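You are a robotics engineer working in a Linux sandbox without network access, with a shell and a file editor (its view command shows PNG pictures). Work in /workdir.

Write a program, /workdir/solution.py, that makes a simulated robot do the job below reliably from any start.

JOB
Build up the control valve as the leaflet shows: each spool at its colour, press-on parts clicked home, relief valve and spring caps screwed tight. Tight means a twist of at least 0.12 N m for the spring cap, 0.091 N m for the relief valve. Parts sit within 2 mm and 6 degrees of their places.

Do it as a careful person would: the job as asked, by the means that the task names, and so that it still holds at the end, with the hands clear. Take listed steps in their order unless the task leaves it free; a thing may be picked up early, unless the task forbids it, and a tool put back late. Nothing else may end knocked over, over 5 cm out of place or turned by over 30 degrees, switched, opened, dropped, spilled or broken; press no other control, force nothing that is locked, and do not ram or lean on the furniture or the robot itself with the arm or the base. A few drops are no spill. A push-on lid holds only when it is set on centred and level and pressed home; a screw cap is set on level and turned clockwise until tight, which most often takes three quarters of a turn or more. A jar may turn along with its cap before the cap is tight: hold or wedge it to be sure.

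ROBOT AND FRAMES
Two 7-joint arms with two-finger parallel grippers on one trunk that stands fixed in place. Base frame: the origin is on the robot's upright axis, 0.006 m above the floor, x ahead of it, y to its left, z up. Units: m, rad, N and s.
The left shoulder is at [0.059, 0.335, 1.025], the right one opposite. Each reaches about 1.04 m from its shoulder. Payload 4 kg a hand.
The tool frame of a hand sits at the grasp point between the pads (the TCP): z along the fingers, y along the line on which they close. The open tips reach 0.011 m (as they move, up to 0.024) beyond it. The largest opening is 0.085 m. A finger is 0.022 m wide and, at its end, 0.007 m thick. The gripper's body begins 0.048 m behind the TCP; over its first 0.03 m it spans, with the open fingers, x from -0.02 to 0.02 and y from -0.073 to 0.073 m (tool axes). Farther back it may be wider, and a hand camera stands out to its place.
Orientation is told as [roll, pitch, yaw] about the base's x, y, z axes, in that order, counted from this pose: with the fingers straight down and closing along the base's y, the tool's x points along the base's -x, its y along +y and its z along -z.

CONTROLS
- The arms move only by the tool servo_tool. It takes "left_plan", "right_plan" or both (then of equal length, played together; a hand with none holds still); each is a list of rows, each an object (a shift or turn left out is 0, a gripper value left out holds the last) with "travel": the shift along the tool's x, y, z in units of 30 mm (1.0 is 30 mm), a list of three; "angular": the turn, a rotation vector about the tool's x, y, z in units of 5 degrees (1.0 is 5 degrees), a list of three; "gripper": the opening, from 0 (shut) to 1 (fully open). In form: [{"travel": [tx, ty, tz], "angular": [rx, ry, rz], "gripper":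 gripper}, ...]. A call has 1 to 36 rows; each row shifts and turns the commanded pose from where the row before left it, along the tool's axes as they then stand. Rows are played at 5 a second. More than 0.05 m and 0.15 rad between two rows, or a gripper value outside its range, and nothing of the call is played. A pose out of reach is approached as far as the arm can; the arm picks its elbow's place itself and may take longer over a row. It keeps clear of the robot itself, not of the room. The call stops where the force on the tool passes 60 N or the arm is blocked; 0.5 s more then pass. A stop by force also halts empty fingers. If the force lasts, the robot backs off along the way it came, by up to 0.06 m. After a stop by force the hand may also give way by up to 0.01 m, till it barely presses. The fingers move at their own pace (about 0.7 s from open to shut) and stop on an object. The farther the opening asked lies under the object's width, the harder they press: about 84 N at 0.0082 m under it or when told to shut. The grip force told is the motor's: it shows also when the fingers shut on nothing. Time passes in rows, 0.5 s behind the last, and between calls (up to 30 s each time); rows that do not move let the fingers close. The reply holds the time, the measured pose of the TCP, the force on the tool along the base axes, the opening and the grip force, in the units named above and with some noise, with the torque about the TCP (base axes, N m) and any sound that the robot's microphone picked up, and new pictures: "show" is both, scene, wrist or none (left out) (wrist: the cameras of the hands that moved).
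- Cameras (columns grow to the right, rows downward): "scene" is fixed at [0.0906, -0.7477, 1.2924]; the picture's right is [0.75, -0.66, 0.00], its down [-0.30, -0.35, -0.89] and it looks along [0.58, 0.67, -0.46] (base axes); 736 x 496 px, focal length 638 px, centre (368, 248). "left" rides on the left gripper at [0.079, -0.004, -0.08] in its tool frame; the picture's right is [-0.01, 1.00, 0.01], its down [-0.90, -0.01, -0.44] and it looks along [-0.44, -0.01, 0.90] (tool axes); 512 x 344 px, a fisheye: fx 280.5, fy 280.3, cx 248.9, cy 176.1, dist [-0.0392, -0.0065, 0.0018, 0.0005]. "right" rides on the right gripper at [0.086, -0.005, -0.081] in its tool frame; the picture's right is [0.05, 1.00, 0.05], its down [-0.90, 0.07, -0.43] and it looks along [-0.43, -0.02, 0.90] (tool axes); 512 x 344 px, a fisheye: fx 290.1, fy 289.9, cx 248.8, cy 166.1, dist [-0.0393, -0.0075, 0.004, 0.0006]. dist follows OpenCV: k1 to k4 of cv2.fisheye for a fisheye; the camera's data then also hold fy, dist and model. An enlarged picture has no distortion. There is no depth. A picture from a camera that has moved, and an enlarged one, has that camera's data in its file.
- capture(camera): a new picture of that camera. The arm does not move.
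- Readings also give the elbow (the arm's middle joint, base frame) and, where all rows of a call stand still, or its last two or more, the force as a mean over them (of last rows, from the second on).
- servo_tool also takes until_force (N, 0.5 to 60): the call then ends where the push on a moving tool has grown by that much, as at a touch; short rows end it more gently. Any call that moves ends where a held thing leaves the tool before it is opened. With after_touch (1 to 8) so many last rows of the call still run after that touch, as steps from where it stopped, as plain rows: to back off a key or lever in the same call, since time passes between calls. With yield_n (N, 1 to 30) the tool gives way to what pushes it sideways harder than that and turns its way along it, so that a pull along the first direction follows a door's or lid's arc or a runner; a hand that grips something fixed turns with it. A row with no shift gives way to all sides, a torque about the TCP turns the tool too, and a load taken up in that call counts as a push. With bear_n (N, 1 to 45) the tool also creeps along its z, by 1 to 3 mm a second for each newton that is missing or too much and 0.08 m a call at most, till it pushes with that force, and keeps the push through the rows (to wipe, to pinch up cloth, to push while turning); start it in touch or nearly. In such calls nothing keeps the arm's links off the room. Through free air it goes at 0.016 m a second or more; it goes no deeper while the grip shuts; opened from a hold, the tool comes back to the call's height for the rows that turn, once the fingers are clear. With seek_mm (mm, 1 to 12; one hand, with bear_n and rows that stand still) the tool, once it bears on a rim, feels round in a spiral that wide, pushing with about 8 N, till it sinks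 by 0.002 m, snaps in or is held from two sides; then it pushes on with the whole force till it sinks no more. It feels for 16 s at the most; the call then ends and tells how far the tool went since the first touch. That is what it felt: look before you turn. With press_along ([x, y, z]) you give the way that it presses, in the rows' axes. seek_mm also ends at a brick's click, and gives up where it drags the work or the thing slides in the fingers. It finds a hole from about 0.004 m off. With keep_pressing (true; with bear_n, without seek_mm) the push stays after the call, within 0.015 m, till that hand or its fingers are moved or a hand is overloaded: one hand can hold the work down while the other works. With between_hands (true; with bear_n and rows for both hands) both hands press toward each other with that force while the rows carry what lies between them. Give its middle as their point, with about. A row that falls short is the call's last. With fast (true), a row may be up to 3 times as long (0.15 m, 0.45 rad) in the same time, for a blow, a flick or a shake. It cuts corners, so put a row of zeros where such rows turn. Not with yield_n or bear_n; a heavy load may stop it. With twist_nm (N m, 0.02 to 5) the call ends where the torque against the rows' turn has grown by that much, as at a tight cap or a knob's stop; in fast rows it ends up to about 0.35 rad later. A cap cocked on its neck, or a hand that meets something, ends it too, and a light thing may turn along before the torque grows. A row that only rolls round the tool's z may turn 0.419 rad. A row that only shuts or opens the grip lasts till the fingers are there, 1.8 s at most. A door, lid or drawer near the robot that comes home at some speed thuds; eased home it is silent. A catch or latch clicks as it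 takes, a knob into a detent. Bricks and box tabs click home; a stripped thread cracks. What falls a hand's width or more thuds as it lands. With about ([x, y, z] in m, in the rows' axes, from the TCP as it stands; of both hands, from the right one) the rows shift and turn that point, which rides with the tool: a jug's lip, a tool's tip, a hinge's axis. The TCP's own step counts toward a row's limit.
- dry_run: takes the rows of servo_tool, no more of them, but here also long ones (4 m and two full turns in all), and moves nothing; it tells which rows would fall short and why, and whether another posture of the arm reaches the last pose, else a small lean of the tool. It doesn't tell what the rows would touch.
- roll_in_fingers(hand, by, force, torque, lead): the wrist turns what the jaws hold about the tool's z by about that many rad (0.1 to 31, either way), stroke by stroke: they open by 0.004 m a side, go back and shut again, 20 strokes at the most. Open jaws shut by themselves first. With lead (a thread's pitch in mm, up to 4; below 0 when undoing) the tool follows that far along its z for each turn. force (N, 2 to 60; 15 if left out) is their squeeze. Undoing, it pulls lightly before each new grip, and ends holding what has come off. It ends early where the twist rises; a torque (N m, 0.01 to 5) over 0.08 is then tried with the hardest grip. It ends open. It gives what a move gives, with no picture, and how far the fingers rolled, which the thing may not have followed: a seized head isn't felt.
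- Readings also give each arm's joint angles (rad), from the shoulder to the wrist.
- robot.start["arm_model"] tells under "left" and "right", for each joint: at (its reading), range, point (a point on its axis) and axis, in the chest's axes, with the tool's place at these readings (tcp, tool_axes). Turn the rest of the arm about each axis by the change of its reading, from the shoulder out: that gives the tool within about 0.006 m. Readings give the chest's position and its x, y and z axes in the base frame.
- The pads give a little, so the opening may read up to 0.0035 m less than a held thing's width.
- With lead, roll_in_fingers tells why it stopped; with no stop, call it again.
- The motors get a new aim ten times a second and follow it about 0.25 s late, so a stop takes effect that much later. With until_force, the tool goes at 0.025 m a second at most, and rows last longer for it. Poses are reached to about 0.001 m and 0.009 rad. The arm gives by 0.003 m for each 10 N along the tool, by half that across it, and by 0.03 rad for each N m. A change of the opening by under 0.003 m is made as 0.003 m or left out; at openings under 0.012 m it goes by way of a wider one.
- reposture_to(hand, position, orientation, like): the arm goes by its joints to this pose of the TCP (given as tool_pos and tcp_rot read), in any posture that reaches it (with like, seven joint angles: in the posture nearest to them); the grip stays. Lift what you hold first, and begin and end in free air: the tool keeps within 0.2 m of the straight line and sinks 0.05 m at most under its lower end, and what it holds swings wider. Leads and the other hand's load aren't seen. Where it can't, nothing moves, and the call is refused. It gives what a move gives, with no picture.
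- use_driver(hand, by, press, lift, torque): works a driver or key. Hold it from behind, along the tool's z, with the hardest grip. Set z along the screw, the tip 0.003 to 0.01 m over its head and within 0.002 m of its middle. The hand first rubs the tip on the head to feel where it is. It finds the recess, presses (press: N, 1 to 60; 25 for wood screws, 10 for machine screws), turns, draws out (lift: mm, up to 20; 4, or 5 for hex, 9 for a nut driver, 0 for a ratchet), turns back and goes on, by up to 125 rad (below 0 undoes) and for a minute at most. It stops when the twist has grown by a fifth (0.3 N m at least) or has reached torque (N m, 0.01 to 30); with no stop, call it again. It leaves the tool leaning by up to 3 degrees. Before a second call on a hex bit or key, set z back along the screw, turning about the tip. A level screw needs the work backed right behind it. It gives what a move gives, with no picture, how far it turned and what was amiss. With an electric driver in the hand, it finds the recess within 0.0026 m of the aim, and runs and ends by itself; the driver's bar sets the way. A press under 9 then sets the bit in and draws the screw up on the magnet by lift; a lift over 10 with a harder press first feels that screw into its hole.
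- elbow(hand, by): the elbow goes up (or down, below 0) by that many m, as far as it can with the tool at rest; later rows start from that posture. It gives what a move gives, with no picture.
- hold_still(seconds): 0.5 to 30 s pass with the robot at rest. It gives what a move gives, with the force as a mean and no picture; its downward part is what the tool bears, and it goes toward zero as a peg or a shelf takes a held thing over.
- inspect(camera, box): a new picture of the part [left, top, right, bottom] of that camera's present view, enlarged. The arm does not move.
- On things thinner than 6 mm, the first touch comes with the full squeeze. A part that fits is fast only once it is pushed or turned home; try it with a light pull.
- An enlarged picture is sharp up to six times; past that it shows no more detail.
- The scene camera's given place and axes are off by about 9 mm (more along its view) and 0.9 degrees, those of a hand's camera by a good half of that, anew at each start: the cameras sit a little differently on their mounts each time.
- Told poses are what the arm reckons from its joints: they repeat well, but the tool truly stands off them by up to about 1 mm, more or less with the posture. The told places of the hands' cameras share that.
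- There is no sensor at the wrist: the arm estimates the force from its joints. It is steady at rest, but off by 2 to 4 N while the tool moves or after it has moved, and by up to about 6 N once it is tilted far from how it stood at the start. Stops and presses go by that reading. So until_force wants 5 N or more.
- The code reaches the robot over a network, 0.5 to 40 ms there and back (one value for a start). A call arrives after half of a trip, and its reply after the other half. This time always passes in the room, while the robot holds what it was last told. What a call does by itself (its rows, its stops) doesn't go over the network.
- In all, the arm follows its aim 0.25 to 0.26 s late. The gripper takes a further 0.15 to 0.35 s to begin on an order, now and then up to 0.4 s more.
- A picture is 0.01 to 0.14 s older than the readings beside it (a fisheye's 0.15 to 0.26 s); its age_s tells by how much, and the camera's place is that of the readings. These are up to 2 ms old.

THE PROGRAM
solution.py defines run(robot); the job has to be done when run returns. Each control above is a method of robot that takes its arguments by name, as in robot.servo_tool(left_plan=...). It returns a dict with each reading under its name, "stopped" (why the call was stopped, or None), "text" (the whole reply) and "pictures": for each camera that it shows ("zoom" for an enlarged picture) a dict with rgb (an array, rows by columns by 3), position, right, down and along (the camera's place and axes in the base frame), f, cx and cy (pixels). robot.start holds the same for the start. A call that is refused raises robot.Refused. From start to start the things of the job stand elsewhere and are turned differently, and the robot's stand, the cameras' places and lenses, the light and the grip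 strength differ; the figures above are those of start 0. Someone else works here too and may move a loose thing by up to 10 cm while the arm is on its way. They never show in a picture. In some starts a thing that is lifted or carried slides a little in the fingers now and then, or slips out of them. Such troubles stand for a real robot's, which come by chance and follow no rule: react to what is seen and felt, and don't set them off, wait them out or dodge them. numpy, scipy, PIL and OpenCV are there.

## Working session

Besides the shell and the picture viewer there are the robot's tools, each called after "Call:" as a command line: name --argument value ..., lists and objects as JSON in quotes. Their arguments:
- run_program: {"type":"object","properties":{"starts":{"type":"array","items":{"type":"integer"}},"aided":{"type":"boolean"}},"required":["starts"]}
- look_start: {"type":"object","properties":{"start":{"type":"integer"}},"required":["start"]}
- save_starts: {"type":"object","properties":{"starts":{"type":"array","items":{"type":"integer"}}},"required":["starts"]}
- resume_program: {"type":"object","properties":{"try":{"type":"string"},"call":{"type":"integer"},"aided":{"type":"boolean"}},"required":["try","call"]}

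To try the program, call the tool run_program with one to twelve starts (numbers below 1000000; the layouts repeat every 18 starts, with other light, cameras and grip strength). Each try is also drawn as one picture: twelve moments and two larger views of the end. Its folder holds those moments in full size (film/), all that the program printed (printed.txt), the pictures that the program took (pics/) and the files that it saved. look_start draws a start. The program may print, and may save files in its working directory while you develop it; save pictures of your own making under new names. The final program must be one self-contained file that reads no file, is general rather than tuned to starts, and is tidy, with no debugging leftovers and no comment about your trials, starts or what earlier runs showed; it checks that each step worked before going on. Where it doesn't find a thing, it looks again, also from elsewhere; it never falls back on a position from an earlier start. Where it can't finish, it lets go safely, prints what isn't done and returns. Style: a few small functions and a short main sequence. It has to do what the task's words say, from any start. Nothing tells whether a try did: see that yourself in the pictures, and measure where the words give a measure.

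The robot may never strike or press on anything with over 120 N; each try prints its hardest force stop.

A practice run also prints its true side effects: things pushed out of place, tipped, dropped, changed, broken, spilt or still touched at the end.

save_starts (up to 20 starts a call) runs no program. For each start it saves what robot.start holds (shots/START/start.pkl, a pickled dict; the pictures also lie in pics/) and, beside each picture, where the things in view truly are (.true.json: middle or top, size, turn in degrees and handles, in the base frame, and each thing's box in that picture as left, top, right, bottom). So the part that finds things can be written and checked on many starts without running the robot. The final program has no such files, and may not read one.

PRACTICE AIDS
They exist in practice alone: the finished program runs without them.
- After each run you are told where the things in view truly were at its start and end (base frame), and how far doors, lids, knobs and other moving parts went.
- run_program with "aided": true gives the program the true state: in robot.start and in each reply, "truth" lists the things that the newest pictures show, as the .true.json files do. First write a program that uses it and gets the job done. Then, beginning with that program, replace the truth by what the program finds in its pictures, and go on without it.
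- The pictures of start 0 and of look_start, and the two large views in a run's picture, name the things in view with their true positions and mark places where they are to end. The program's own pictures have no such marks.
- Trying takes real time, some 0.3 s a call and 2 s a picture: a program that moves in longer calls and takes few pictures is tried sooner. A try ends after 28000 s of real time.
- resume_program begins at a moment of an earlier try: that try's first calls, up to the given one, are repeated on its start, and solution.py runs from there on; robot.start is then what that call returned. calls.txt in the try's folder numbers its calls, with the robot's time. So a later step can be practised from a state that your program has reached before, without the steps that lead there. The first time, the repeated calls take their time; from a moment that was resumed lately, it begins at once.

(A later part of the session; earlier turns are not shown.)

```bash
cd /workdir && cat src/g_plan.py src/h_seat.py src/i_look.py
```

```text
# ---------------------------------------------------------------- choosing grasps and ways

RELAY = 3.0     # the cost of setting a part down and taking it anew


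@dataclass(frozen=True, eq=False)
class Hold:
    """How a part sits in the fingers: its middle and axis in the tool's axes."""
    middle: np.ndarray
    axis: np.ndarray
    lean: float
    width: float
    cost: float


@dataclass
class Grasp:
    """A way for a hand to take a part where it is, or to leave it there from `fall` above."""
    part: Part
    hand: Hand
    hold: Hold
    yaw: float
    tilt: float
    opening: float
    fall: float
    cost: float

    def pose(self, lift=0.0):
        angles = tilted(self.yaw, self.tilt)
        return self.hand.pose(self.part.middle - attitude(angles) @ self.hold.middle + (self.fall + lift) * UP, angles)


def holds_across(kind, mm, axis, lean):
    """Holds across the part's nearer end: with the pads centred, and shifted so that their corners clear the bench."""
    (low, high), length, radius = np.array(kind.grip) * mm, kind.length * mm, kind.radius * mm
    way, (sine, _, cosine) = 1 if axis[2] < 0.01 else -1, abs(axis)

    def width_from(height):
        return 2 * mm * kind.radius_at((length / 2 + way * (np.arange(height, high, 0.0005) - length / 2)) / mm).max()

    width = width_from((low + high) / 2)
    outward = np.array([np.copysign(cosine, way * axis[0]), 0, sine])
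    centred = min(0.008, (high - low) / 2) * sine + PAD * cosine
    if sine < 0.2:
        shifted = centred + np.array([-0.007, -0.005, 0.005, 0.007])
    else:
        shifted = np.clip([radius - 0.0025, radius - 0.0055], 0.004, centred)
    for beyond in {centred, *shifted}:
        spare = 2 * PAD * cosine - beyond
        corner = min(low, high - 0.005 - (spare * sine / cosine if spare > 0 else -spare * cosine / sine))
        if width_from(corner + max(spare - 0.7 * radius, 0) * sine / cosine - 0.0015) < width + 0.002:
            middle = outward * (PAD * cosine - beyond) + way * axis * (length / 2 - corner - PAD * sine)
            yield Hold(middle + tip_length(width) * UP, axis, lean, width, 200 * abs(centred - beyond))


@functools.cache
def holds(kind, mm):
    """Holds at every lean: across the part, and for turning it, end to end or on a plug's flange."""
    length, radius, found = kind.length * mm, kind.radius * mm, []
    for lean in np.radians(np.arange(-175, 181, 5)):
        axis = np.array([np.sin(lean), 0, -np.cos(lean)])
        found += holds_across(kind, mm, axis, lean)
        if kind is PLUG:
            middle = (tip_length(2 * radius) - 0.003) * UP + 2.2 * mm * axis
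            found += [Hold(middle + [x, 0, 0], axis, lean, 2 * radius, 2 + 100 * abs(x)) for x in np.arange(-3, 4) * 0.002]
        elif kind not in (SPOOL, RELIEF):
            middle = (tip_length(length) - radius / 3) * UP
            found += [Hold(middle, np.array([0, side, 0]), lean, length, 2.0) for side in (-1, 1)]
    return found


def margins(ground):
    return [ground.widened(margin) for margin in (0.002, 0.006, 0.014)]


def better(grasp, known):
    rival = known.get((grasp.hand, grasp.hold))
    return grasp.cost < (rival.cost if rival else np.inf)


def grasps(hands, part, grounds, floor, rise, easy_tilt=0.6):
    """For each hand and hold, the best grasp at which the hand has room and can rise straight up."""
    best = {}
    count = 24 if abs(part.axis[2]) > 0.9 else 4
    for yaw in np.arctan2(part.axis[1], part.axis[0]) + np.arange(count) * TURN / count:
        ahead, aside = heading(yaw) @ part.axis, heading(yaw + np.pi / 2) @ part.axis
        pitch = np.arctan2(ahead, part.axis[2] + abs(aside))
        for hold in holds(part.kind, part.mm):
            tilt = wrap(hold.lean + pitch)
            if abs(aside - hold.axis[1]) > 0.02 or not -0.9 < tilt < 1.15:
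                continue
            axes = attitude(tilted(yaw, tilt))
            place = part.middle - axes @ hold.middle
            fall = max(0, floor + 0.0015 - place[2] - np.min(hand_points(hold.width) @ axes[2]))
            for slack, cost in ((0.016, 0), (0.008, 0.7)):
                opening = min(hold.width + slack, OPEN)
                points = place + fall * UP + hand_points(opening) @ axes.T
                tight, snug, roomy = (ground.clearance(points) - 0.001 for ground in grounds)
                if tight < 0 or fall > 0.007:
                    continue
                cost += hold.cost + (tilt / easy_tilt) ** 2 + 2.5 * (snug < 0) + 0.6 * (roomy < 0) + 400 * fall
                for hand in hands:
                    strain = hand.strain(place + rise * UP, axes) + hand.strain(place, axes)
                    grasp = Grasp(part, hand, hold, yaw, tilt, opening, fall, cost + strain / 2 + 0.05 * abs(yaw % TURN - hand.aim[1][0]))
                    if better(grasp, best) and (roomy > 0 or all(
                            grounds[0].clearance(points + grasp.pose(lift)[0] - place) > 0 for lift in (0.06, 0.09, 0.12))):
                        best[hand, hold] = grasp
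                if roomy >= 0:
                    break
    return best


def cheapest(sources, goals):
    """The cost and the two grasps of the best move from one of these sources to one of these goals."""
    pairs = [(take.cost + goal[key].cost, take, goal[key]) for source, goal in itertools.product(sources, goals)
             for key, take in source.items() if key in goal and not take.fall]
    return min(pairs, key=lambda pair: pair[0], default=(np.inf, None, None))


def takes(bench, hands, part):
    return grasps(hands, part, margins(bench.ground([part])), bench.table, bench.rise(part))


def rests(bench, hands, part):
    """The grasps at free spots of the bench, for each way in which the part could rest there."""
    grounds = margins(bench.ground([part]))
    axes = [UP] * (part.kind not in (SPOOL, RELIEF)) + list(CIRCLE[::5]) * int(part.axis[2] < 0.9)
    return [grasps(hands, part.resting(spot, axis), grounds, bench.table, 0.03)
            for spot in bench.free_spots([part]) for axis in axes]


def next_move(bench, hands, parts, seat):
    """How to take which of these parts and where to leave it: in its seat, or at a rest on the way there."""
    leaves = grasps(hands, seat.part(bench.body, seat.rest), margins(bench.ground(seat.stack(bench))), 0, seat.rise(bench), 0.35)
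    sources = [takes(bench, hands, part) for part in parts]
    move = cheapest(sources, [leaves])
    if move[0] > RELAY + 0.5:
        for relay in rests(bench, hands, min(parts, key=lambda part: part.axis[2])) * 3:
            to_go = RELAY + cheapest([relay], [leaves])[0]
            for key, grasp in relay.items():
                grasp = replace(grasp, cost=grasp.cost + to_go)
                if better(grasp, leaves):
                    leaves[key] = grasp
        move = cheapest(sources, [leaves])
    if move[0] == np.inf:
        raise Trouble("no hand can take it there")
    log('MOVE', parts[0].kind.name, move[1].hand.side, f'cost {move[0]:.1f} lean {np.degrees(move[1].hold.lean):.0f} hc {move[1].hold.cost:.1f}', *[f'| {g.part.middle.round(3)} ax {g.part.axis.round(1)} yaw {g.yaw % TURN:.2f} tilt {np.degrees(g.tilt):.0f} c {g.cost:.1f} fall {g.fall*1000:.0f} open {(g.opening-g.hold.width)*1000:.0f}' for g in move[1:]])  #DBG
    return move[1:]


def vantage(bench, grasp):
    """A pose above the grasp, raised or turned as far as it takes for the camera to see the part."""
    hand, part, ground = grasp.hand, grasp.part, bench.ground([grasp.part])
    tight, choices = bench.ground().widened(0.002), [(2.0, grasp.pose(0.07))]
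    for lift, turn in itertools.product((0.07, 0.13, 0.2), (0, -0.8, 0.8, -1.6, 1.6, -2.4, 2.4)):
        place, angles = hand.pose(grasp.pose()[0] + lift * UP, tilted(grasp.yaw + turn, np.clip(grasp.tilt, -0.36, 0.36)))
        axes = attitude(angles)
        if hand.strain(place, axes) < np.inf and tight.clearance(place + hand_points(grasp.opening) @ axes.T) > 0.005:
            hidden = ground.hides(part.ring(part.kind.grip[0], part.kind.radius), place + axes @ hand.camera_place).mean()
            aside = abs((part.middle - place) @ axes[:, 1])
            choices.append((hidden + min(20 * aside, 0.6) + lift + 0.1 * abs(turn), (place, angles)))
    return min(choices, key=lambda choice: choice[0])[1]


def free_yaws(hand, place, width, ground):
    """The longest run of yaws through which the upright hand can turn at this place."""
    yaws = hand.easy_yaw(place) + np.linspace(-2.4, 2.4, 49)
    runs, _ = ndimage.label([hand.strain(place, axes) < np.inf and ground.clearance(place + hand_points(width) @ axes.T) > 0
                             for axes in map(attitude, map(tilted, yaws))])
    return yaws[runs == np.argmax(np.bincount(runs, minlength=2)[1:]) + 1]


def clear_way(hand, goal, points, ground):
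    """The lowest way on which these points of the tool keep well clear: up and across, then down to the goal."""
    def raised(pose, level):
        return np.maximum(pose[0], [-1, -1, level]), pose[1]

    def line(start, end, *steps):
        return [hand.within_reach(*pose) for pose in between(start, end, *steps)]

    roomy, gap = ground.widened(0.014), 0.022 if hand.load else 0.012
    for level in np.arange(min(hand.aim[0][2], goal[0][2]), 1.25, 0.01):
        start, end = raised(hand.aim, level), raised(goal, level)
        up = line(hand.aim, start, 0.025)
        if all(roomy.clearance(place + points @ attitude(angles).T) > gap for place, angles in up[-1:] + line(start, end, 0.01, 0.07)):
            return up + up[-1:] + line(start, end), line(end, goal, 0.025)
    raise Trouble("there is no clear way")


# ---------------------------------------------------------------- the leaflet

@dataclass
class Seat:
    """A part's place on the body: the heights of its foot where it is let go and is home, and of the top there then."""
    kind: Kind
    where: np.ndarray
    rest: float
    home: float
    top: float
    clicks: bool = False
    twist: float = 0.0
    colour: str = ""
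    turned: float = 0.0     # how far its part has been screwed in

    def __str__(self):
        return f"{self.colour} {self.kind.name}".strip()

    def suits(self, part):
        return (part.kind, part.colour) == (self.kind, self.colour)

    def part(self, body, foot):
        return Part(self.kind, body.at(self.where + (foot + self.kind.length / 2) * UP), UP, body.mm, self.colour)

    def stack(self, bench):
        """The parts already fitted at the same place."""
        return [part for part in bench.fitted if np.linalg.norm((part.middle - bench.body.at(self.where))[:2]) < 0.01]

    def rise(self, bench):
        """How far above its rest the part has to come in from."""
        return bench.ground().under(bench.body.at(self.where)) - bench.body.at(self.rest * UP)[2] + 0.013


def leaflet(colours):
    """The seats in the leaflet's order; `colours` are those of the bores' marks."""
    bores, colours = BORES[::-1], colours[::-1]
    return [*(Seat(PLUG, port, -7, -8.2, 14.8, clicks=True) for port in PORTS[::-1]),
            Seat(RELIEF, RELIEF_PORT, -28.3, -33.6, 30.4, twist=0.091),
            Seat(TAMPER, RELIEF_PORT, 15.3, 14.1, 34.1, clicks=True),
            *(Seat(SEAL, bore, 7, 0, 10, clicks=True) for bore in bores),
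            *(Seat(SPOOL, bore, -81.8, -81.8, 50.2, colour=colour) for bore, colour in zip(bores, colours)),
            *(Seat(SPRING, bore, 16, 16, 50.2) for bore in bores),
            *(Seat(RETAINER, bore, 43.2, 42, 54.1, clicks=True) for bore in bores),
            *(Seat(CAP, bore, 5.7, 0.3, 61.7, twist=0.12) for bore in bores[[1, 0, 2]])]


# ---------------------------------------------------------------- looking round

def overlook(hand, x, y):
    """A wide picture of the bench from high above this point."""
    eye = np.array([x, y, 1.19])
    angles = tilted(hand.easy_yaw(eye), 0.3)
    hand.go(eye - attitude(angles) @ hand.camera_place, angles, width=OPEN)
    return hand.picture(eye - 0.45 * UP, 0.3)


def find_body(hand):
    for x, y in ((0.6, 0), (0.62, -0.12), (0.55, 0.08), (0.7, -0.05), (0.48, -0.05), (0.55, -0.25)):
        body = spot_body([overlook(hand, x, y)])
        if body:
            return body
    raise Trouble("the valve body does not show")


def calibrate(hand, body):
    """Measures the body and the camera's mount from five sides and by a touch; returns the marks' colours."""
    middle, views = body.at([-20, 29, 0]), []
    for spin, aside, height in ((2.2, 0, 0.08), (1.1, -0.08, 0.18), (0, 0, 0.08), (-1.1, 0.08, 0.18), (-2.2, 0, 0.12)):
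        yaw = hand.easy_yaw(middle) - hand.sign * spin
        hand.go(middle + 0.04 * heading(yaw) + aside * heading(yaw - hand.sign * np.pi / 2) + height * UP, tilted(yaw))
        views.append(hand.picture(middle, 0.13))
    for doubt in (15, 6, 3):
        body, hand.mount = adjust(views, body, doubt)
    spot = min(body.at([[-30, 29, 0], [-28, 126, 0]]), key=lambda spot: np.linalg.norm(spot - hand.shoulder))
    hand.go(spot + 0.09 * UP, tilted(body.yaw - hand.sign * np.pi / 2), width=0)
    hand.go(spot + 0.045 * UP)
    touched, top = hand.lower(spot), hand.place[2] - tip_length(0)
    hand.go(spot + 0.2 * UP, width=OPEN)
    if not touched:
        raise Trouble("the valve body is not where it seemed to be")
    hand.body, hand.mount = adjust(views, body, 3, top)
    patches = hand.body.at(MARKS[:, None] + 4 * CIRCLE - [7, 0, 0])
    hues = hsv(np.median([view.colours(patches) for view in views], (0, 2)))[0]
    return [("red", "yellow", "blue")[rank] for rank in np.argsort(np.argsort((hues + 60) % 360))]


def measure_valve(hands):
    """The body as both hands find it, and the colours of its marks."""
    for attempt in reversed(range(3)):
        try:
            body = find_body(hands[0])
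            for hand in hands:
                colours = calibrate(hand, body)
                hand.go(*hand.parking)
                body = hand.body
            log('colours', colours)  #DBG
            other = hands[0].body
            return Body((body.origin + other.origin) / 2, (body.yaw + other.yaw) / 2, (body.mm + other.mm) / 2), colours
        except Trouble:
            log('TROUBLE in calibration', sys.exc_info()[1])  #DBG
            for hand in hands:
                hand.go(np.r_[hand.place[:2], 1.06], width=OPEN)
                hand.go(*hand.parking)
            if not attempt:
                raise
```

```bash
cd /workdir && cat src/j_work.py; cat tmp/x_top.py; cat dev/log.sh; cat dev/lib.py; cat dev/pics.py; cat dev/sum2.py
```

```text
# ---------------------------------------------------------------- the work

THREAD, THREAD_DOUBT = 19.5, 4.5    # rad from where a thread starts to its stop
TWIST_DOUBT = 0.25                  # N m by which a reading of the twist may be off


class Fitter:
    """Works through the leaflet with one hand at a time."""

    def __init__(self, hands):
        body, colours = measure_valve(hands)
        self.hands, self.bench = hands, Bench(body)
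        self.seats, self.done = leaflet(colours), []
        self.hand = None        # the hand that is over the bench
        self.origin = None      # the grasp at which its load was taken
        self.seated = False     # whether the next seat's part already rests in it
        self.surveys = 0
        self.colours = colours  #DBG

    def park(self):
        if self.hand:
            self.travel(self.hand, self.hand.pose(*self.hand.parking))
            self.hand = None

    def travel(self, hand, goal, width=None):
        """Goes there over everything in the way, once the other hand has made room."""
        if hand is not self.hand:
            self.park()
            self.hand = hand
        points = [hand_points(round(opening, 3)) for opening in (hand.width, hand.width if width is None else width)]
        across, down = clear_way(hand, goal, np.vstack(points + (hand.load.solids() if hand.load else [])), self.bench.ground())
        hand.follow(across, width, settle=False)
        hand.raise_elbow()
        hand.follow(down)

    def survey(self):
        """Maps the bench, each time from somewhere else."""
        shift, views = 0.04 * heading(2.4 * self.surveys) * bool(self.surveys), []
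        for hand in self.hands:
            for x, y in ((0.52, 0.12), (0.8, 0.12), (0.8, 0.38), (0.52, 0.38)):
                DBG['note'] = ('survey', self.surveys)  #DBG
                views.append(overlook(hand, x + shift[0], y * hand.sign + shift[1]))
            hand.unfold()
        self.surveys += 1
        self.bench.chart(views, self.seats[self.seated:])
        dump_bench(self)  #DBG

    def look_at(self, grasp):
        """Measures the part anew from close by."""
        bench, hand, part = self.bench, grasp.hand, grasp.part
        self.travel(hand, vantage(bench, grasp), grasp.opening)
        DBG['note'] = ('look', part.kind.name, part.middle, part.axis, bench.mm, bench.table)  #DBG
        views = [hand.picture(part.along(part.kind.grip[0]), 0.04 + part.kind.length * part.mm / 2)]
        if bench.rise(part) > 0.04:
            seen = racked(views, np.r_[part.middle[:2], bench.table], bench.mm, bench.fixed)
        else:
            spot = np.r_[part.middle[:2], np.vstack(part.solids())[:, 2].min()]
            seen = identify(views, spot, bench.mm, bench.fixed, [part.kind])
            fitted, edges = fit_edges(views, part, bench.fixed)
            seen = fitted if not seen and edges > 0.25 else seen
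        if not seen or (seen.kind, seen.colour) != (part.kind, part.colour):
            raise Trouble("it is no longer where it was")
        log('seen', (seen.middle - part.middle) * 1000, seen.axis, truth_near(seen.middle))  #DBG
        part.middle, part.axis = seen.middle, seen.axis

    def pick(self, grasp):
        hand, part, above, (place, _) = grasp.hand, grasp.part, grasp.pose(0.035), grasp.pose()
        if np.linalg.norm((hand.place - place)[:2]) < 0.006 and np.linalg.norm(hand.angles - above[1]) < 0.1:
            hand.follow(between(hand.aim, above, 0.025), grasp.opening)
        else:
            self.travel(hand, above, grasp.opening)
        if hand.lower(place) and hand.lower(place) and hand.place[2] > place[2] + 0.003:
            raise Trouble("the fingers came down on something")
        middle = (part.middle - hand.place) @ hand.axes * [1, 0, 1]
        hand.grip(grasp.hold.width - part.kind.squeeze)
        say(hand, f'gripped {grasp.hold.width:.4f} off {(middle - grasp.hold.middle) * 1000}')  #DBG
        if not hand.grips(grasp.hold.width):
            hand.grip(grasp.opening)
            raise Trouble("the fingers did not close on it")
        hand.load, self.origin = replace(part, middle=middle, axis=grasp.hold.axis), grasp
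        self.bench.loose.remove(part)
        check_load(hand, 'gripped')  #DBG

    def set_down(self, grasp, part, rise):
        """Lowers the load into the place of `part`, feeling for the way in; tells whether it got there."""
        hand = grasp.hand
        grasp = replace(grasp, part=part, hold=replace(grasp.hold, middle=hand.load.middle))
        self.travel(hand, grasp.pose(rise))
        check_load(hand, 'carried')  #DBG
        hand.go(hand.aim[0] + (part.along(0) - hand.held().along(0)) * [1, 1, 0])
        log('foot off', (part.along(0) - hand.held().along(0)) * 1000)  #DBG
        z = grasp.pose()[0][2]
        touched = hand.lower(np.r_[hand.aim[0][:2], z - 0.009])
        for force in (8, 15):
            if hand.place[2] > z + 0.0035:
                hand.seek(force)
                touched = hand.lower(np.r_[hand.aim[0][:2], z - 0.009])
        log(f'set down {(hand.place[2] - z) * 1000:.1f}', touched)  #DBG
        return -0.006 < hand.place[2] - z < 0.0035

    def release(self, grasp):
        grasp.hand.load = None
        grasp.hand.grip(grasp.opening)

    def relay(self, grasp):
        """Leaves the load at a rest on the bench, or back where it was taken."""
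        if not self.set_down(grasp, grasp.part, self.bench.rise(grasp.part)) and grasp is not self.origin:
            raise Trouble("something is in the way on the bench")
        self.release(grasp)
        self.bench.loose.append(grasp.part)

    def move_aside(self, parts):
        """Moves the handiest of these parts to a roomy spot, if a hand can."""
        bench, hands = self.bench, self.hands
        _, take, leave = cheapest([takes(bench, hands, part) for part in parts], rests(bench, hands, parts[0]))
        log('NOTE move aside', parts[0].kind.name, bool(take))  #DBG
        if take:
            self.look_at(take)
            self.pick(take)
            self.relay(leave)

    def make_room(self):
        """Moves the parts that the spools would wall in to where there is room."""
        bench = self.bench
        later = margins(Ground(bench.scenery.heights, [solid for seat in self.seats for solid in seat.part(bench.body, seat.home).solids()]))
        for part in [part for part in bench.loose if part.kind in (SPRING, RETAINER, CAP)]:
            if not grasps(self.hands, part, later, bench.table, 0.02):
                self.move_aside([part])

    def bring(self, seat):
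        """Moves a part for this seat into it, or a stage nearer."""
        bench = self.bench
        parts = list(filter(seat.suits, bench.loose))
        if not parts:
            raise Trouble("it does not show on the bench")
        take, _ = next_move(bench, self.hands, parts, seat)
        self.look_at(take)
        take, leave = next_move(bench, self.hands, [take.part], seat)
        self.pick(take)
        if leave.part.middle[2] < bench.table + 0.05:
            return self.relay(leave)
        if not self.set_down(leave, seat.part(self.hand.body, seat.rest), seat.rise(bench)):
            raise Trouble("it does not go in")
        if seat.twist and self.clicks() < 0:
            raise Trouble("it has knocked a part under it loose")
        self.release(leave)
        self.note_fitted(seat)

    def stand_over(self, seat, height, width, lift):
        """Brings an upright hand's fingertips `lift` above that height on the body; returns the place and the free yaws."""
        ground = self.bench.scenery.widened(0.008)
        for hand in sorted(self.hands, key=lambda hand: hand is not self.hand):
            place = hand.body.at(seat.where + height * UP) + tip_length(width) * UP
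            yaws = free_yaws(hand, place + 0.02 * UP, width, ground)
            if len(yaws) > 16:
                yaw = yaws[-1] if width else np.clip(hand.aim[1][0], yaws[0], yaws[-1])
                self.travel(hand, (place + lift * UP, tilted(yaw)), width)
                return place, yaws
        raise Trouble("no hand can stand upright over it")

    def clicks(self):
        return sum(hand.clicks for hand in self.hands)

    def feel(self, seat, clicks=0):
        """Touches the top and presses with rising force till so many clicks are heard; tells how far it stands proud."""
        place, _ = self.stand_over(seat, seat.top, 0, 0.015)
        hand, above = self.hand, self.hand.aim
        hand.lower(place - 0.006 * UP)
        for force in (15, 25, 35, 45):
            if self.clicks() < clicks and hand.place[2] > place[2] - 0.003:
                hand.press(force)
        proud = hand.place[2] - place[2]
        if hand.force[2] > 10:
            hand.press(5)
        hand.go(*above, settle=False)
        log(f'felt {proud * 1000:.1f} clicked', self.clicks() == clicks)  #DBG
        return proud

    def bears(self, twist, shut):
        """Whether the part, gripped anew and turned by small steps, bears this twist."""
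        hand = self.hand
        place, (yaw, _, _) = hand.aim
        hand.grip(shut)
        for step in np.cumsum(np.linspace(0.02, 0.06, 8)):
            hand.turn([(place, tilted(yaw - step))])
            log(f'wring {step:.2f} went {yaw - hand.angles[0]:.3f} twist {hand.twist - DBG["idle"]:.2f} idle {DBG["idle"]:.2f}')  #DBG
            if hand.twist > twist:
                return True
        return False

    def screw(self, seat):
        """Turns the part clockwise till it is tight. Strokes are whole sixths of a turn, to suit a hexagon."""
        width = 2 * seat.kind.radius * self.bench.mm
        wide, shut, sink = width + 0.007, width - seat.kind.squeeze, (seat.rest - seat.home) * self.bench.mm * UP
        start, yaws = self.stand_over(seat, seat.rest + seat.kind.grip[1] - 7, width + 0.012, 0.014)
        hand, first, idle = self.hand, yaws[-1], []
        span = (first - yaws[0] - 0.3) // (TURN / 6) * TURN / 6

        def pose(angle):
            return start - sink * min((seat.turned + angle) / THREAD, 1), tilted(first - angle)

        if hand.lower(pose(0)[0]):
            raise Trouble("the fingers came down on it")
        for _ in range(int(THREAD / span) + 12):
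            idle.append(hand.twist)
            hand.grip(shut)
            if not hand.grips(width):
                hand.grip(wide)
                raise Trouble("the fingers did not close on it")
            stroke, pace = (span, 0.4) if seat.turned + span < THREAD - THREAD_DOUBT else (min(span, TURN / 3), 0.06)
            hand.turn(between(pose(0), pose(stroke), turn=pace), twist_nm=0.4)
            stopped = hand.stopped
            seat.turned += first - hand.angles[0]
            hand.grip(wide)
            idle.append(hand.twist)
            if stopped or seat.turned > THREAD + THREAD_DOUBT:
                DBG['idle'] = np.mean(idle)  #DBG
                tight = self.bears(np.mean(idle) + seat.twist + TWIST_DOUBT, shut)
                hand.grip(wide)
                if tight:
                    log(f'TIGHT after {seat.turned:.1f}')  #DBG
                    return
            hand.turn(between((pose(0)[0], tilted(hand.aim[1][0])), pose(0), turn=0.4))
        raise Trouble("its thread does not take")

    def fasten(self, seat):
        """Screws or presses the part home, and does so again if it stands proud or has not clicked."""
        for leeway in (0.001, 0.0015, 0.002):
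            if seat.twist:
                self.screw(seat)
            proud = self.feel(seat, seat.clicks) if seat.clicks or seat.twist or self.clicks() < 0 else 0
            if abs(proud) < leeway and self.clicks() >= seat.clicks:
                return
            if proud < -0.003:
                self.note_fitted(None)
                raise Trouble("it is not in its seat")
        raise Trouble("it is not home")

    def note_fitted(self, resting):
        """Notes the parts that are done, and the seat, if any, in which a part rests unfastened."""
        body, self.seated = self.bench.body, bool(resting)
        self.bench.fitted = [seat.part(body, seat.home) for seat in self.done]
        self.bench.fitted += [resting.part(body, resting.rest)] if resting else []

    def take_stock(self, seat):
        """Maps the bench, presses home what came loose, and feels whether a missing part has got into its seat."""
        self.withdraw()
        self.survey()
        under = [other for other in self.done if (other.where == seat.where).all()]
        if not self.seated and under and self.clicks() < 0:
            self.feel(under[-1])
        if not self.seated and sum(map(seat.suits, self.bench.loose)) < sum(map(seat.suits, self.seats)):
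            if -0.0008 < self.feel(seat) < (seat.rest - seat.home) * self.bench.mm + 0.004:
                self.note_fitted(seat)
            log('NOTE stock: seated', self.seated)  #DBG

    def fit_next(self):
        """Fits the leaflet's next part; after any mishap the bench is mapped anew and it is tried again."""
        seat = self.seats[0]
        log('=====', seat)  #DBG
        for hand in self.hands:
            hand.clicks = 0
        for attempt in range(6):
            try:
                if attempt or not self.surveys:
                    self.take_stock(seat)
                if seat.kind is SPOOL:
                    self.make_room()
                if attempt in (2, 4) and not self.seated and any(map(seat.suits, self.bench.loose)):
                    self.move_aside(list(filter(seat.suits, self.bench.loose)))
                for _ in range(5):
                    if not self.seated:
                        self.bring(seat)
                if self.seated:
                    self.fasten(seat)
                    self.done.append(self.seats.pop(0))
                    return self.note_fitted(None)
            except Trouble as trouble:
                log('TROUBLE', seat, trouble)  #DBG
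                print(f"{seat}: {trouble}")
        raise Trouble(f"the {seat} could not be fitted")

    def withdraw(self):
        """Puts back what is still in the fingers and takes the hand away."""
        if self.hand and self.hand.load:
            self.relay(self.origin)
        self.park()


def run(robot):
    robot = Spy(robot)  #DBG
    hands = [Hand(robot, side) for side in ("right", "left")]
    fitter = None
    try:
        for hand in hands:
            hand.unfold()
        fitter = Fitter(hands)
        while fitter.seats:
            fitter.fit_next()
        print("The valve is built up.")
    except Trouble as trouble:
        print(f"Stopped: {trouble}. Not done: {', '.join(map(str, fitter.seats)) if fitter else 'all of it'}.")
    if fitter:
        with contextlib.suppress(Trouble):
            fitter.withdraw()
        verify(fitter)  #DBG


_bring = Fitter.bring
def bring(self, seat):
    pos = np.array(DBG['robot'].start['pictures']['scene']['position'])
    if 'drops' not in DBG:
        rng = DBG['rng'] = np.random.default_rng(int(abs(pos * [1, 7, 31]).sum() * 1e4))
        DBG['drops'] = [(PLUG, TAMPER, SEAL, RETAINER, SPRING)[i] for i in rng.permutation(5)[:3]]
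    if seat.kind not in DBG['drops']:
        return _bring(self, seat)
    DBG['drops'].remove(seat.kind); rng = DBG['rng']; bench = self.bench
    where = np.array([[-30, 29, 0], [-32, 126, 0], [5, 87, 0], [5, -29, 0], [5, 29, 0]][rng.integers(5 if seat.kind in (PLUG, SEAL, TAMPER) else 2)], float)
    fake = replace(seat, where=where, rest=4)
    take, _ = next_move(bench, self.hands, list(filter(seat.suits, bench.loose)), fake)
    self.look_at(take); take, leave = next_move(bench, self.hands, [take.part], fake); self.pick(take)
    self.travel(take.hand, leave.pose(0.002))
    self.release(leave); take.hand.go(take.hand.aim[0] + 0.06 * UP)
    raise Trouble(f"TEST let go at {where}")
Fitter.bring = bring
#!/bin/bash
# log.sh RUN lo hi [width]
awk -v lo=$2 -v hi=$3 '{n=substr($1,2)+0; if(n>=lo&&n<=hi) print}' $1/log.txt | sed -e 's/stops so far: [0-9]*, the hardest at [0-9]* N//; s/stopped in row \([0-9]*\) ([a-z]* hand): /STOP\1 /; s/; the commanded pose.*//; s/the force on the tool changed by as much as was asked/force/; s/the [a-z]* tool went since the first touch/went/; s/  */ /g; s/\[ /[/g' | cut -c1-${4:-220}
import glob,pickle,sys,os,json,time
sys.path.insert(0,'/workdir/dev')
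from mont import mont
exec(compile(''.join(open(f).read() for f in sorted(glob.glob('/workdir/src/*.py'))),'sol','exec'))
np.set_printoptions(precision=4, suppress=True, linewidth=200)
def load(f): return pickle.load(open(f,'rb'))
def told_mount(start,side):
    S=load(f'/workdir/shots/{start}/start.pkl'); c=S['pictures'][side]; A=Rotation.from_euler('xyz',S[side+'_tcp_rot']).as_matrix()@DOWN
    return (np.array(c['position'])-S[side+'_tool_pos'])@A, np.array([c[w] for w in ('right','down','along')])@A
def lv(f,m=None,width=0.085,side=None):
    p=load(f)
    if p['rgb'] is None: p['rgb']=cv2.imread(f[:-3]+'png')[...,::-1].copy()
    side=p.get('side',side)
    if 'place' not in p:
        cp,ca=told_mount(int(f.split('_start')[1].split('/')[0]),side)
        p['axes']=np.array([p[w] for w in ('right','down','along')]).T@ca; p['place']=np.array(p['position'])-p['axes']@cp; p['width']=width
    if m is None: m=p.get('mount',np.zeros(6))
    if isinstance(m,dict): m=m[side]
    v=View(p,m,[p['place']+corners(b)@p['axes'].T for b in finger_boxes(max(p['width']-0.002,0))]); v.side=side; v.truth=p.get('truth'); v.file=f; v.tcp=p['place']; v.axes=p['axes']; v.width=p['width']
    return v
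KIND={'port plug':PLUG,'relief valve':RELIEF,'tamper cap':TAMPER,'spool seal':SEAL,'centring spring':SPRING,'spring retainer':RETAINER,'spring cap':CAP}
def kind_of(n): return SPOOL if 'collared' in n else KIND.get(n)
def overlay(v,part,size=380,text='',pad=1.25):
    pts=part.outline(v.place)[0]; px=v.pixels(pts); c=(px.max(0)+px.min(0))/2; r=max((px.max(0)-px.min(0)).max()/2*pad,8); k=size/2/r
    M=np.array([[k,0,size/2-k*c[0]],[0,k,size/2-k*c[1]]])
    im=cv2.warpAffine(v.rgb[...,::-1].copy(),M,(size,size),flags=cv2.INTER_CUBIC)
    m=cv2.warpAffine(np.uint8(v.free),M,(size,size),borderValue=1); im[cv2.morphologyEx(m,cv2.MORPH_GRADIENT,np.ones((2,2),np.uint8))>0]=(0,255,0)
    for p,s in zip(px,v.shows(pts)):
        q=M@[*p,1]; cv2.circle(im,(int(q[0]*16),int(q[1]*16)),16,(255,0,255) if s else (0,255,255),-1,cv2.LINE_AA,4)
    for i,t in enumerate(text.split('\n')): cv2.putText(im,t,(3,13+14*i),0,0.42,(255,255,0),1)
    return im
def old_survey(st):
    if st in (0,4):
        d=f'/workdir/runs/011_start{st}/'; cal=load(d+'cal.pkl'); M={s:cal[s][3] for s in cal}
        return [lv(f,M) for f in sorted(glob.glob(d+'c0*.pkl'))[:8]]
    d=glob.glob(f'/workdir/runs/00[67]_start{st}/')[0]
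    return [lv(d+f'v{i}.pkl',side='right' if load(d+f'v{i}.pkl')['position'][1]<0 else 'left') for i in range(8)]
def survey_data(d):
    cal=load(d+'/cal.pkl'); M={s:cal[s][3] for s in cal}
    views=[lv(f'{d}/c{n:04d}.pkl',M) for s in cal for n in cal[s][4]]
    body=Body(*[(cal['left'][i]+cal['right'][i])/2 for i in range(3)])
    T={}
    for f in glob.glob(d+'/c0*.pkl'):
        for t in load(f)['truth'] or []:
            if kind_of(t['name']): T[tuple(t['centre'])]=t
    parts=[]
    for t in T.values():
        p=Part(kind_of(t['name']),np.array(t['centre']),UP if t['tilt']<30 else -UP if t['tilt']>150 else heading(np.radians(t['yaw'])),body.mm); p.name=t['name']
        if all(np.linalg.norm(p.middle-q.middle)>0.005 for q in parts): parts.append(p)
    return views,body,parts
def surveys(): return [d[:-8] for d in sorted(glob.glob('/workdir/runs/02[1-2]_start*/cal.pkl'))+['/workdir/runs/020_start6/cal.pkl']]
class FakeRobot:
    def __init__(s,st=0): s.start=load(f'/workdir/shots/{st}/start.pkl')
    def capture(s,camera): return s.start
def fake_hands():
    H=[Hand(FakeRobot(),s) for s in ('right','left')]
    for h in H: h.aim=h.pose(*h.parking)
    return H
def load_bench(d):
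    D=load(d+'/bench.pkl'); B=Bench(Body(*D['body'])); B.top=D['top']; B.blocks=D['blocks']; B.fixed=Ground(B.table,B.blocks); B.scenery=Ground(D['scenery'])
    B.loose=[Part([k for k in KINDS if k.name==n][0],m,a,B.mm,c) for n,m,a,c in D['loose']]; return B
def run_data(d,k=0):
    """survey k of a full run"""
    D=load(f'{d}/bench{k}.pkl'); fs=[f for f in sorted(glob.glob(d+'/c0*.pkl')) if (load(f).get('note') or [0])[0]=='survey' and load(f)['note'][1]==k]
    body=Body(*D['body']); T={}
    for f in fs:
        for t in load(f)['truth'] or []:
            if kind_of(t['name']): T[tuple(t['centre'])]=t
    parts=[]
    for t in T.values():
        p=Part(kind_of(t['name']),np.array(t['centre']),UP if t['tilt']<30 else -UP if t['tilt']>150 else heading(np.radians(t['yaw'])),body.mm); p.name=t['name']
        if all(np.linalg.norm(p.middle-q.middle)>0.005 for q in parts): parts.append(p)
    return [lv(f) for f in fs],body,parts,D
def noted(tag,pat='*'):
    for f in sorted(glob.glob(f'/workdir/runs/{pat}/c0*.pkl')):
        if int(f.split('/')[-2][:3])<24: continue
        n=load(f).get('note')
        if n and n[0]==tag: yield f,n
def K(n): return [k for k in KINDS if k.name==n][0]
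def run_bench(d,k=0):
    D=load(f'{d}/bench{k}.pkl'); B=Bench(Body(*D['body'])); B.top=D['top']; B.blocks=D['blocks']; B.fixed=Ground(B.table,B.blocks); B.scenery=Ground(D['scenery'])
    B.loose=[Part(K(n),m,a,B.mm,c) for n,m,a,c in D['loose']]; S=leaflet(['red','yellow','blue']); n=len(S)-D['left']
    B.fitted=[s.part(B.body,s.home) for s in S[:n]]; return B,S[n:]
def height_pic(B):
    im=cv2.applyColorMap(np.uint8(255*np.sqrt((B.ground().heights-B.table).clip(0,0.27)/0.27)),cv2.COLORMAP_JET); im[~B.top]//=2; return im[::-1,::-1]
import sys,glob; sys.path.insert(0,'/workdir/dev')
from mont import mont
fs=[]
for a in sys.argv[1:]:
    if '_start' in a: d='/workdir/runs/'+a.split('/')[-1]+'/'
    elif a=='end': fs+=glob.glob(d+'s*_end.png')
    else:
        c=sorted(glob.glob(d+'[cs][0-9]*.png'),key=lambda f:abs(int(f.split('/')[-1][1:5])-int(a))); fs.append(c[0])
n=len(fs); cols=n if n<=3 else 3 if n<=6 else 4
mont(fs,'/workdir/tmp/m.png',cols,min(450,1300//cols),min(450,1300//cols))
import sys,re
for d in sys.argv[1:]:
    out=''; seat=''; k=0
    for l in open(d+'/log.txt'):
        m=re.match(r'#(\d+) (\d+)s (.*)',l)
        if not m: continue
        n,t,x=m.groups()
        if x.startswith('====='): seat=x.split()[-1][:4]; k=0
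        elif x.startswith('TROUBLE'): out+=f"\n  !!#{n} {x[8:]}: "
        elif x.startswith('set down'):
            v=float(x.split()[2])
            if not -3.5<v<2.5 or 'True' not in x: out+=f'{seat}#{n}:d{v}'+('' if 'True' in x else 'N')+' '
        elif x.startswith('felt'):
            v=float(x.split()[1])
            if abs(v)>0.75 or 'True' not in x: out+=f'{seat}#{n}:f{v}'+('c' if 'True' in x else '')+' '
        elif x.startswith('TIGHT'): out+='T'+x.split()[-1]+f'({tw}/{k}) '
        elif x.startswith('wring'): tw=x.split('twist ')[1].split()[0]; k+=1
        elif x.startswith('[seek 8'): out+=f'SEEK({seat}#{n}) '
        elif x.startswith('make room'): out+='ROOM '
        elif x.startswith('VERIFY'):
            v=[a for a in x.split()[1:] if not a.startswith('999')]
            bad=[(i,a) for i,a in enumerate(x.split()[1:]) if not a.startswith('999') and ('!' in a or abs(float(a))>1.2)]
            if v: out+=f'V{len(v)}{bad[:4] or ""} '
        elif x.startswith('NOTE'): out+=f'<#{n} '+x[5:60]+'> '
        elif 'HEARD' in x and re.search('crack|pop|thud',x): out+=f"HEARD#{n}:"+x.split('heard:')[1][:6]+' '
        if 'passed its limit' in x and 'HEARD' not in x: out+=f'FORCE#{n} '
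    print('##',d.split('/')[-1],out,f'END {t}s')
```

```bash
cd /workdir && dev/log.sh runs/036_start56 650 790 260 | grep -v '^#[0-9]* [0-9]*s \(identify\|slot\|elbow\)' | head -70
```

```text
#651 1540s [lower 0.9222] l p=[0.6276 -0.0027 0.9281] a=[4.154 0.001 0.002] F=[0.9 -0.3 2.2] Tz=0.14 w=0.0 gf=43.1 STOP5 force
#652 1541s felt -0.1 clicked True
#652 1541s ===== spring cap
#652 1541s MOVE spring cap left cost 16.8 lean -5 hc 2.0 | [0.686 0.028 0.752] ax [-0.4 0.9 0. ] yaw 3.55 tilt -5 c 5.7 fall 0 open 16 | [0.444 0.274 0.752] ax [-1. 0. 0.] yaw 4.71 tilt -5 c 11.1 fall 0 open 16
#655 1551s seen [0.875 -0.25 0. ] [-0.3905 0.9206 0. ] ('blue-collared spool', [0.627, -0.004, 0.824], [0.756, 0.893], 0, -99.0)
#655 1551s MOVE spring cap left cost 16.8 lean -5 hc 2.0 | [0.687 0.028 0.752] ax [-0.4 0.9 0. ] yaw 3.54 tilt -5 c 5.6 fall 0 open 16 | [0.444 0.274 0.752] ax [-1. 0. 0.] yaw 4.71 tilt -5 c 11.2 fall 0 open 16
#657 1560s [lower 0.7630] l p=[0.6877 0.0279 0.7626] a=[3.541 -0.036 0.079] F=[1.4 -0.2 3.1] Tz=-0.02 w=0.0797 gf=0.0
#658 1561s [gripped 0.0632 off [-0.2462 -0. -0.4077]] l p=[0.6877 0.028 0.7629] a=[3.541 -0.036 0.079] F=[1.2 -0.5 3.3] Tz=-0.02 w=0.0629 gf=36.9
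#659 1561s gripped in hand [1.1906 -0.5806 -0.105 ] 0.52 w 0.0629 ('blue-collared spool', [0.627, -0.004, 0.824], [0.756, 0.893], 0, -99.0) [0.6866 0.0275 0.7518]
#661 1568s [RAISED 0.075 [1.72 0.4077 0.4186] [0.684, 0.332, 0.806, 1.841, -0.363, 1.1, -1.3]] l p=[0.4461 0.2757 0.9635] a=[4.709 -0.084 -0.002] F=[0.2 -0.5 0.3] Tz=0.32 w=0.0629 gf=37.4 left hand out of reach, approached as far as the arm can: row 1
#663 1571s carried in hand [1.0005 1.247 -0.0817] 0.42 w 0.0629 ('relief valve', [0.584, 0.171, 0.839], [0.806, 0.872], 0, 24.0) [0.4452 0.2742 0.7665]
#664 1572s foot off [-0.1183 0.8752 -14.8598]
#665 1574s [lower 0.7536] l p=[0.4444 0.2752 0.763 ] a=[4.709 -0.084 -0.002] F=[-1. 1.3 2.5] Tz=-0.15 w=0.0629 gf=37.0 STOP5 force
#665 1574s set down 0.4 True
#666 1575s MOVE spring cap right cost 5.9 lean -25 hc 0.0 | [0.444 0.274 0.752] ax [-1. 0. 0.] yaw 3.14 tilt 65 c 4.0 fall 0 open 16 | [0.599 0.113 0.878] ax [0. 0. 1.] yaw 1.57 tilt -25 c 1.9 fall 0 open 16
#669 1593s [follow miss 3.7] r p=[0.4224 0.2744 0.8287] a=[3.135 -0. -0.361] F=[-1.4 -0.4 2. ] Tz=-0.01 w=0.054 gf=0.0
#671 1594s seen [1. 2.75 0. ] [-1. 0. 0.] ('relief valve', [0.584, 0.171, 0.839], [0.806, 0.872], 0, 24.0)
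#671 1594s MOVE spring cap right cost 5.8 lean -25 hc 0.0 | [0.445 0.277 0.752] ax [-1. 0. 0.] yaw 3.14 tilt 65 c 3.9 fall 0 open 16 | [0.599 0.113 0.878] ax [0. 0. 1.] yaw 1.57 tilt -25 c 1.9 fall 0 open 16
#674 1605s [lower 0.7577] r p=[0.4206 0.2765 0.7581] a=[3.143 -0.001 -1.129] F=[-2.7 0.4 3.4] Tz=-0.02 w=0.054 gf=0.0
#675 1607s [gripped 0.0379 off [-0.2285 -0. 0.1064]] r p=[0.4206 0.2765 0.758 ] a=[3.144 0.002 -1.129] F=[-2.7 0.4 3.5] Tz=-0.02 w=0.0377 gf=42.7
#676 1607s gripped in hand [0.0536 -0.1248 0.1132] 0.5 w 0.0377 ('relief valve', [0.584, 0.171, 0.839], [0.806, 0.872], 0, 24.0) [0.445 0.2765 0.7514]
#677 1612s [follow miss 474.4] r p=[0.4202 0.2771 0.8557] a=[3.143 -0.001 -1.129] F=[-0.5 2.7 0. ] Tz=-0.32 w=0.0377 gf=42.4 right hand out of reach, approached as far as the arm can: row 5 (row 5: the arm would meet the other arm; short by 0.024 m and 0.0 rad
#677 1612s TROUBLE spring cap the right arm was stopped on its way
#679 1616s [RAISED 0.065 [0.4284 -0.06 0.527 ] [1.295, 1.306, -0.314, 1.127, 1.611, 1.354, -2.354]] r p=[0.421 0.2767 0.7835] a=[3.14 -0.003 -1.136] F=[-0.5 1.3 0.8] Tz=-0.26 w=0.0377 gf=42.5 right hand out of reach, approached as far as the arm can: row 1
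#681 1617s carried in hand [0.1051 0.2499 0.2269] 0.46 w 0.0377 ('relief valve', [0.584, 0.171, 0.839], [0.806, 0.872], 0, 24.0) [0.4457 0.2769 0.767 ]
#682 1618s foot off [0.3547 -0.2323 -15.1199]
#683 1620s [lower 0.7490] r p=[0.4205 0.2772 0.758 ] a=[3.14 -0. -1.138] F=[-0.7 1.4 2.1] Tz=-0.07 w=0.0377 gf=42.2 STOP5 force
#683 1620s set down 0.0 True
#704 1673s rack [0.7464 1.6406 0.562 0.346 ]
#704 1673s BENCH [0, 0, 0, 0, 0, 0, 0, 1] [('spring cap', array([-1., 0., 0.]))]
#704 1673s MOVE spring cap right cost 5.9 lean -25 hc 0.0 | [0.444 0.276 0.752] ax [-1. 0. 0.] yaw 3.13 tilt 65 c 4.0 fall 0 open 16 | [0.599 0.113 0.878] ax [0. 0. 1.] yaw 1.57 tilt -25 c 1.9 fall 0 open 16
#707 1690s seen [1.125 -0.375 0. ] [-1. 0.004 0. ] ('relief valve', [0.584, 0.171, 0.839], [0.806, 0.872], 0, 24.0)
#707 1690s MOVE spring cap right cost 5.8 lean -25 hc 0.0 | [0.445 0.276 0.752] ax [-1. 0. 0.] yaw 3.14 tilt 65 c 3.9 fall 0 open 16 | [0.599 0.113 0.878] ax [0. 0. 1.] yaw 1.57 tilt -25 c 1.9 fall 0 open 16
#710 1701s [lower 0.7577] r p=[0.4213 0.2767 0.7585] a=[3.142 -0.001 -1.134] F=[-0.9 -0.4 3.8] Tz=0.16 w=0.0545 gf=0.0
#711 1702s [gripped 0.0379 off [-1.0652 0. -0.4491]] r p=[0.4213 0.2768 0.7585] a=[3.142 -0.001 -1.134] F=[-1. -0.4 3.9] Tz=0.16 w=0.0372 gf=41.3
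#712 1702s gripped in hand [0.1057 0.1249 0.2266] 0.5 w 0.0372 ('relief valve', [0.584, 0.171, 0.839], [0.806, 0.872], 0, 24.0) [0.4449 0.2768 0.7515]
#713 1708s [follow miss 479.0] r p=[0.4214 0.276 0.8437] a=[3.142 -0.001 -1.134] F=[-1.9 0.1 0.9] Tz=0.11 w=0.0372 gf=42.4 right hand out of reach, approached as far as the arm can: row 4 (row 4: the arm would meet the other arm; short by 0.012 m and 0.0 rad)
#713 1708s TROUBLE spring cap the right arm was stopped on its way
#715 1711s [RAISED 0.035 [-0.6974 1.0654 1.2082] [1.365, 1.286, -0.161, 1.117, 1.477, 1.267, -2.344]] r p=[0.4206 0.2772 0.7847] a=[3.129 -0.011 -1.135] F=[-1. -0.1 -1.3] Tz=-0.04 w=0.0372 gf=42.6 right hand out of reach, approached as far as the arm can: row 
#717 1713s carried in hand [0.107 0.2473 0.229 ] 0.44 w 0.0372 ('relief valve', [0.584, 0.171, 0.839], [0.806, 0.872], 0, 24.0) [0.4442 0.2759 0.7668]
#718 1714s foot off [-0.6042 -0.2589 -14.9399]
#719 1716s [lower 0.7495] r p=[0.4215 0.2768 0.7584] a=[3.13 -0.012 -1.135] F=[0. 0.9 0.9] Tz=-0.09 w=0.0372 gf=42.2 STOP5 force
#719 1716s set down -0.1 True
#740 1767s rack [0.7069 1.6406 0.562 0.348 ]
#740 1767s BENCH [0, 0, 0, 0, 0, 0, 0, 1] [('spring cap', array([-1., 0., 0.]))]
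#740 1767s NOTE move aside spring cap True
#743 1781s seen [1.5 -0.375 0. ] [-0.9999 0.0119 0. ] ('relief valve', [0.584, 0.171, 0.839], [0.806, 0.872], 0, 24.0)
#745 1785s [lower 0.7661] l p=[0.4588 0.2766 0.7662] a=[3.136 -0.003 0.087] F=[1.4 -0.5 2.4] Tz=0.07 w=0.054 gf=0.0
#746 1787s [gripped 0.0379 off [-0.5836 -0. 0.1442]] l p=[0.4588 0.2766 0.7663] a=[3.136 -0.003 0.087] F=[1.3 -0.6 2.3] Tz=0.08 w=0.0372 gf=32.5
#747 1787s gripped in hand [0.2491 -0.0013 -0.0217] 0.4 w 0.0372 ('relief valve', [0.584, 0.171, 0.839], [0.806, 0.872], 0, 24.0) [0.446 0.2766 0.7516]
#750 1793s carried in hand [-0.3729 0.3757 0.0318] 0.33 w 0.0372 ('port plug', [0.587, 0.017, 0.845], [0.833, 0.856], 0, 94.0) [0.5053 -0.078 0.7668]
#751 1795s foot off [-0.2922 -0.1999 -15.6084]
#752 1796s [lower 0.7572] l p=[0.5051 -0.0907 0.7664] a=[1.569 0.087 -0.002] F=[0.7 0.9 1.8] Tz=0.11 w=0.0372 gf=32.5 STOP5 force
#752 1796s set down 0.2 True
#753 1798s MOVE spring cap left cost 9.2 lean -95 hc 0.0 | [0.504 -0.078 0.752] ax [0. 1. 0.] yaw 1.57 tilt -5 c 0.1 fall 0 open 16 | [0.444 0.274 0.752] ax [-1. 0. 0.] yaw 3.14 tilt -5 c 9.1 fall 0 open 16
#756 1805s seen [-0.125 1. 0. ] [0.004 1. 0. ] ('port plug', [0.587, 0.017, 0.845], [0.833, 0.856], 0, 94.0)
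#756 1805s MOVE spring cap left cost 9.2 lean -95 hc 0.0 | [0.504 -0.077 0.752] ax [0. 1. 0.] yaw 1.57 tilt -5 c 0.1 fall 0 open 16 | [0.444 0.274 0.752] ax [-1. 0. 0.] yaw 3.14 tilt -5 c 9.1 fall 0 open 16
#758 1814s [lower 0.7661] l p=[0.504 -0.0891 0.7652] a=[1.569 0.087 -0.002] F=[0.5 0.4 2.2] Tz=0.16 w=0.0545 gf=0.0
#759 1816s [gripped 0.0379 off [0.0271 0. -0.9133]] l p=[0.5043 -0.0895 0.7666] a=[1.569 0.087 -0.002] F=[0.5 1.2 5. ] Tz=0.09 w=0.0372 gf=31.8
#760 1816s gripped in hand [1.6193 0.2468 -0.1417] 0.31 w 0.0372 ('port plug', [0.587, 0.017, 0.845], [0.833, 0.856], 0, 94.0) [0.5044 -0.0774 0.7529]
#763 1823s carried in hand [1.6176 0.6272 -0.1462] 0.29 w 0.0372 ('relief valve', [0.584, 0.171, 0.839], [0.806, 0.872], 0, 24.0) [0.444 0.2736 0.7664]
#764 1824s foot off [0.0272 0.3333 -14.8698]
#765 1826s [lower 0.7562] l p=[0.4564 0.2743 0.7666] a=[3.143 0.002 0.087] F=[-1.7 0.7 5. ] Tz=-0.16 w=0.0372 gf=32.5 STOP5 force
#765 1826s set down 1.4 True
#766 1827s MOVE spring cap right cost 5.9 lean -25 hc 0.0 | [0.444 0.274 0.752] ax [-1. 0. 0.] yaw 3.14 tilt 65 c 4.0 fall 0 open 16 | [0.599 0.113 0.878] ax [0. 0. 1.] yaw 1.57 tilt -25 c 1.9 fall 0 open 16
#771 1845s seen [0.375 0. 0. ] [-1. 0. 0.] ('relief valve', [0.584, 0.171, 0.839], [0.806, 0.872], 0, 24.0)
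#771 1845s MOVE spring cap right cost 5.8 lean -25 hc 0.0 | [0.444 0.274 0.752] ax [-1. 0. 0.] yaw 3.14 tilt 65 c 3.9 fall 0 open 16 | [0.599 0.113 0.878] ax [0. 0. 1.] yaw 1.57 tilt -25 c 1.9 fall 0 open 16
#774 1856s [lower 0.7577] r p=[0.42 0.2741 0.7575] a=[3.138 0. -1.136] F=[-0.4 1.4 3.9] Tz=-0.06 w=0.0545 gf=0.1
#775 1858s [gripped 0.0379 off [0.1306 0. -0.1379]] r p=[0.42 0.2741 0.7573] a=[3.137 -0.001 -1.136] F=[-0.6 1.3 4.2] Tz=-0.1 w=0.0372 gf=42.1
#776 1858s gripped in hand [0.1062 0.2494 0.2269] 0.49 w 0.0372 ('relief valve', [0.584, 0.171, 0.839], [0.806, 0.872], 0, 24.0) [0.4444 0.2741 0.7513]
```

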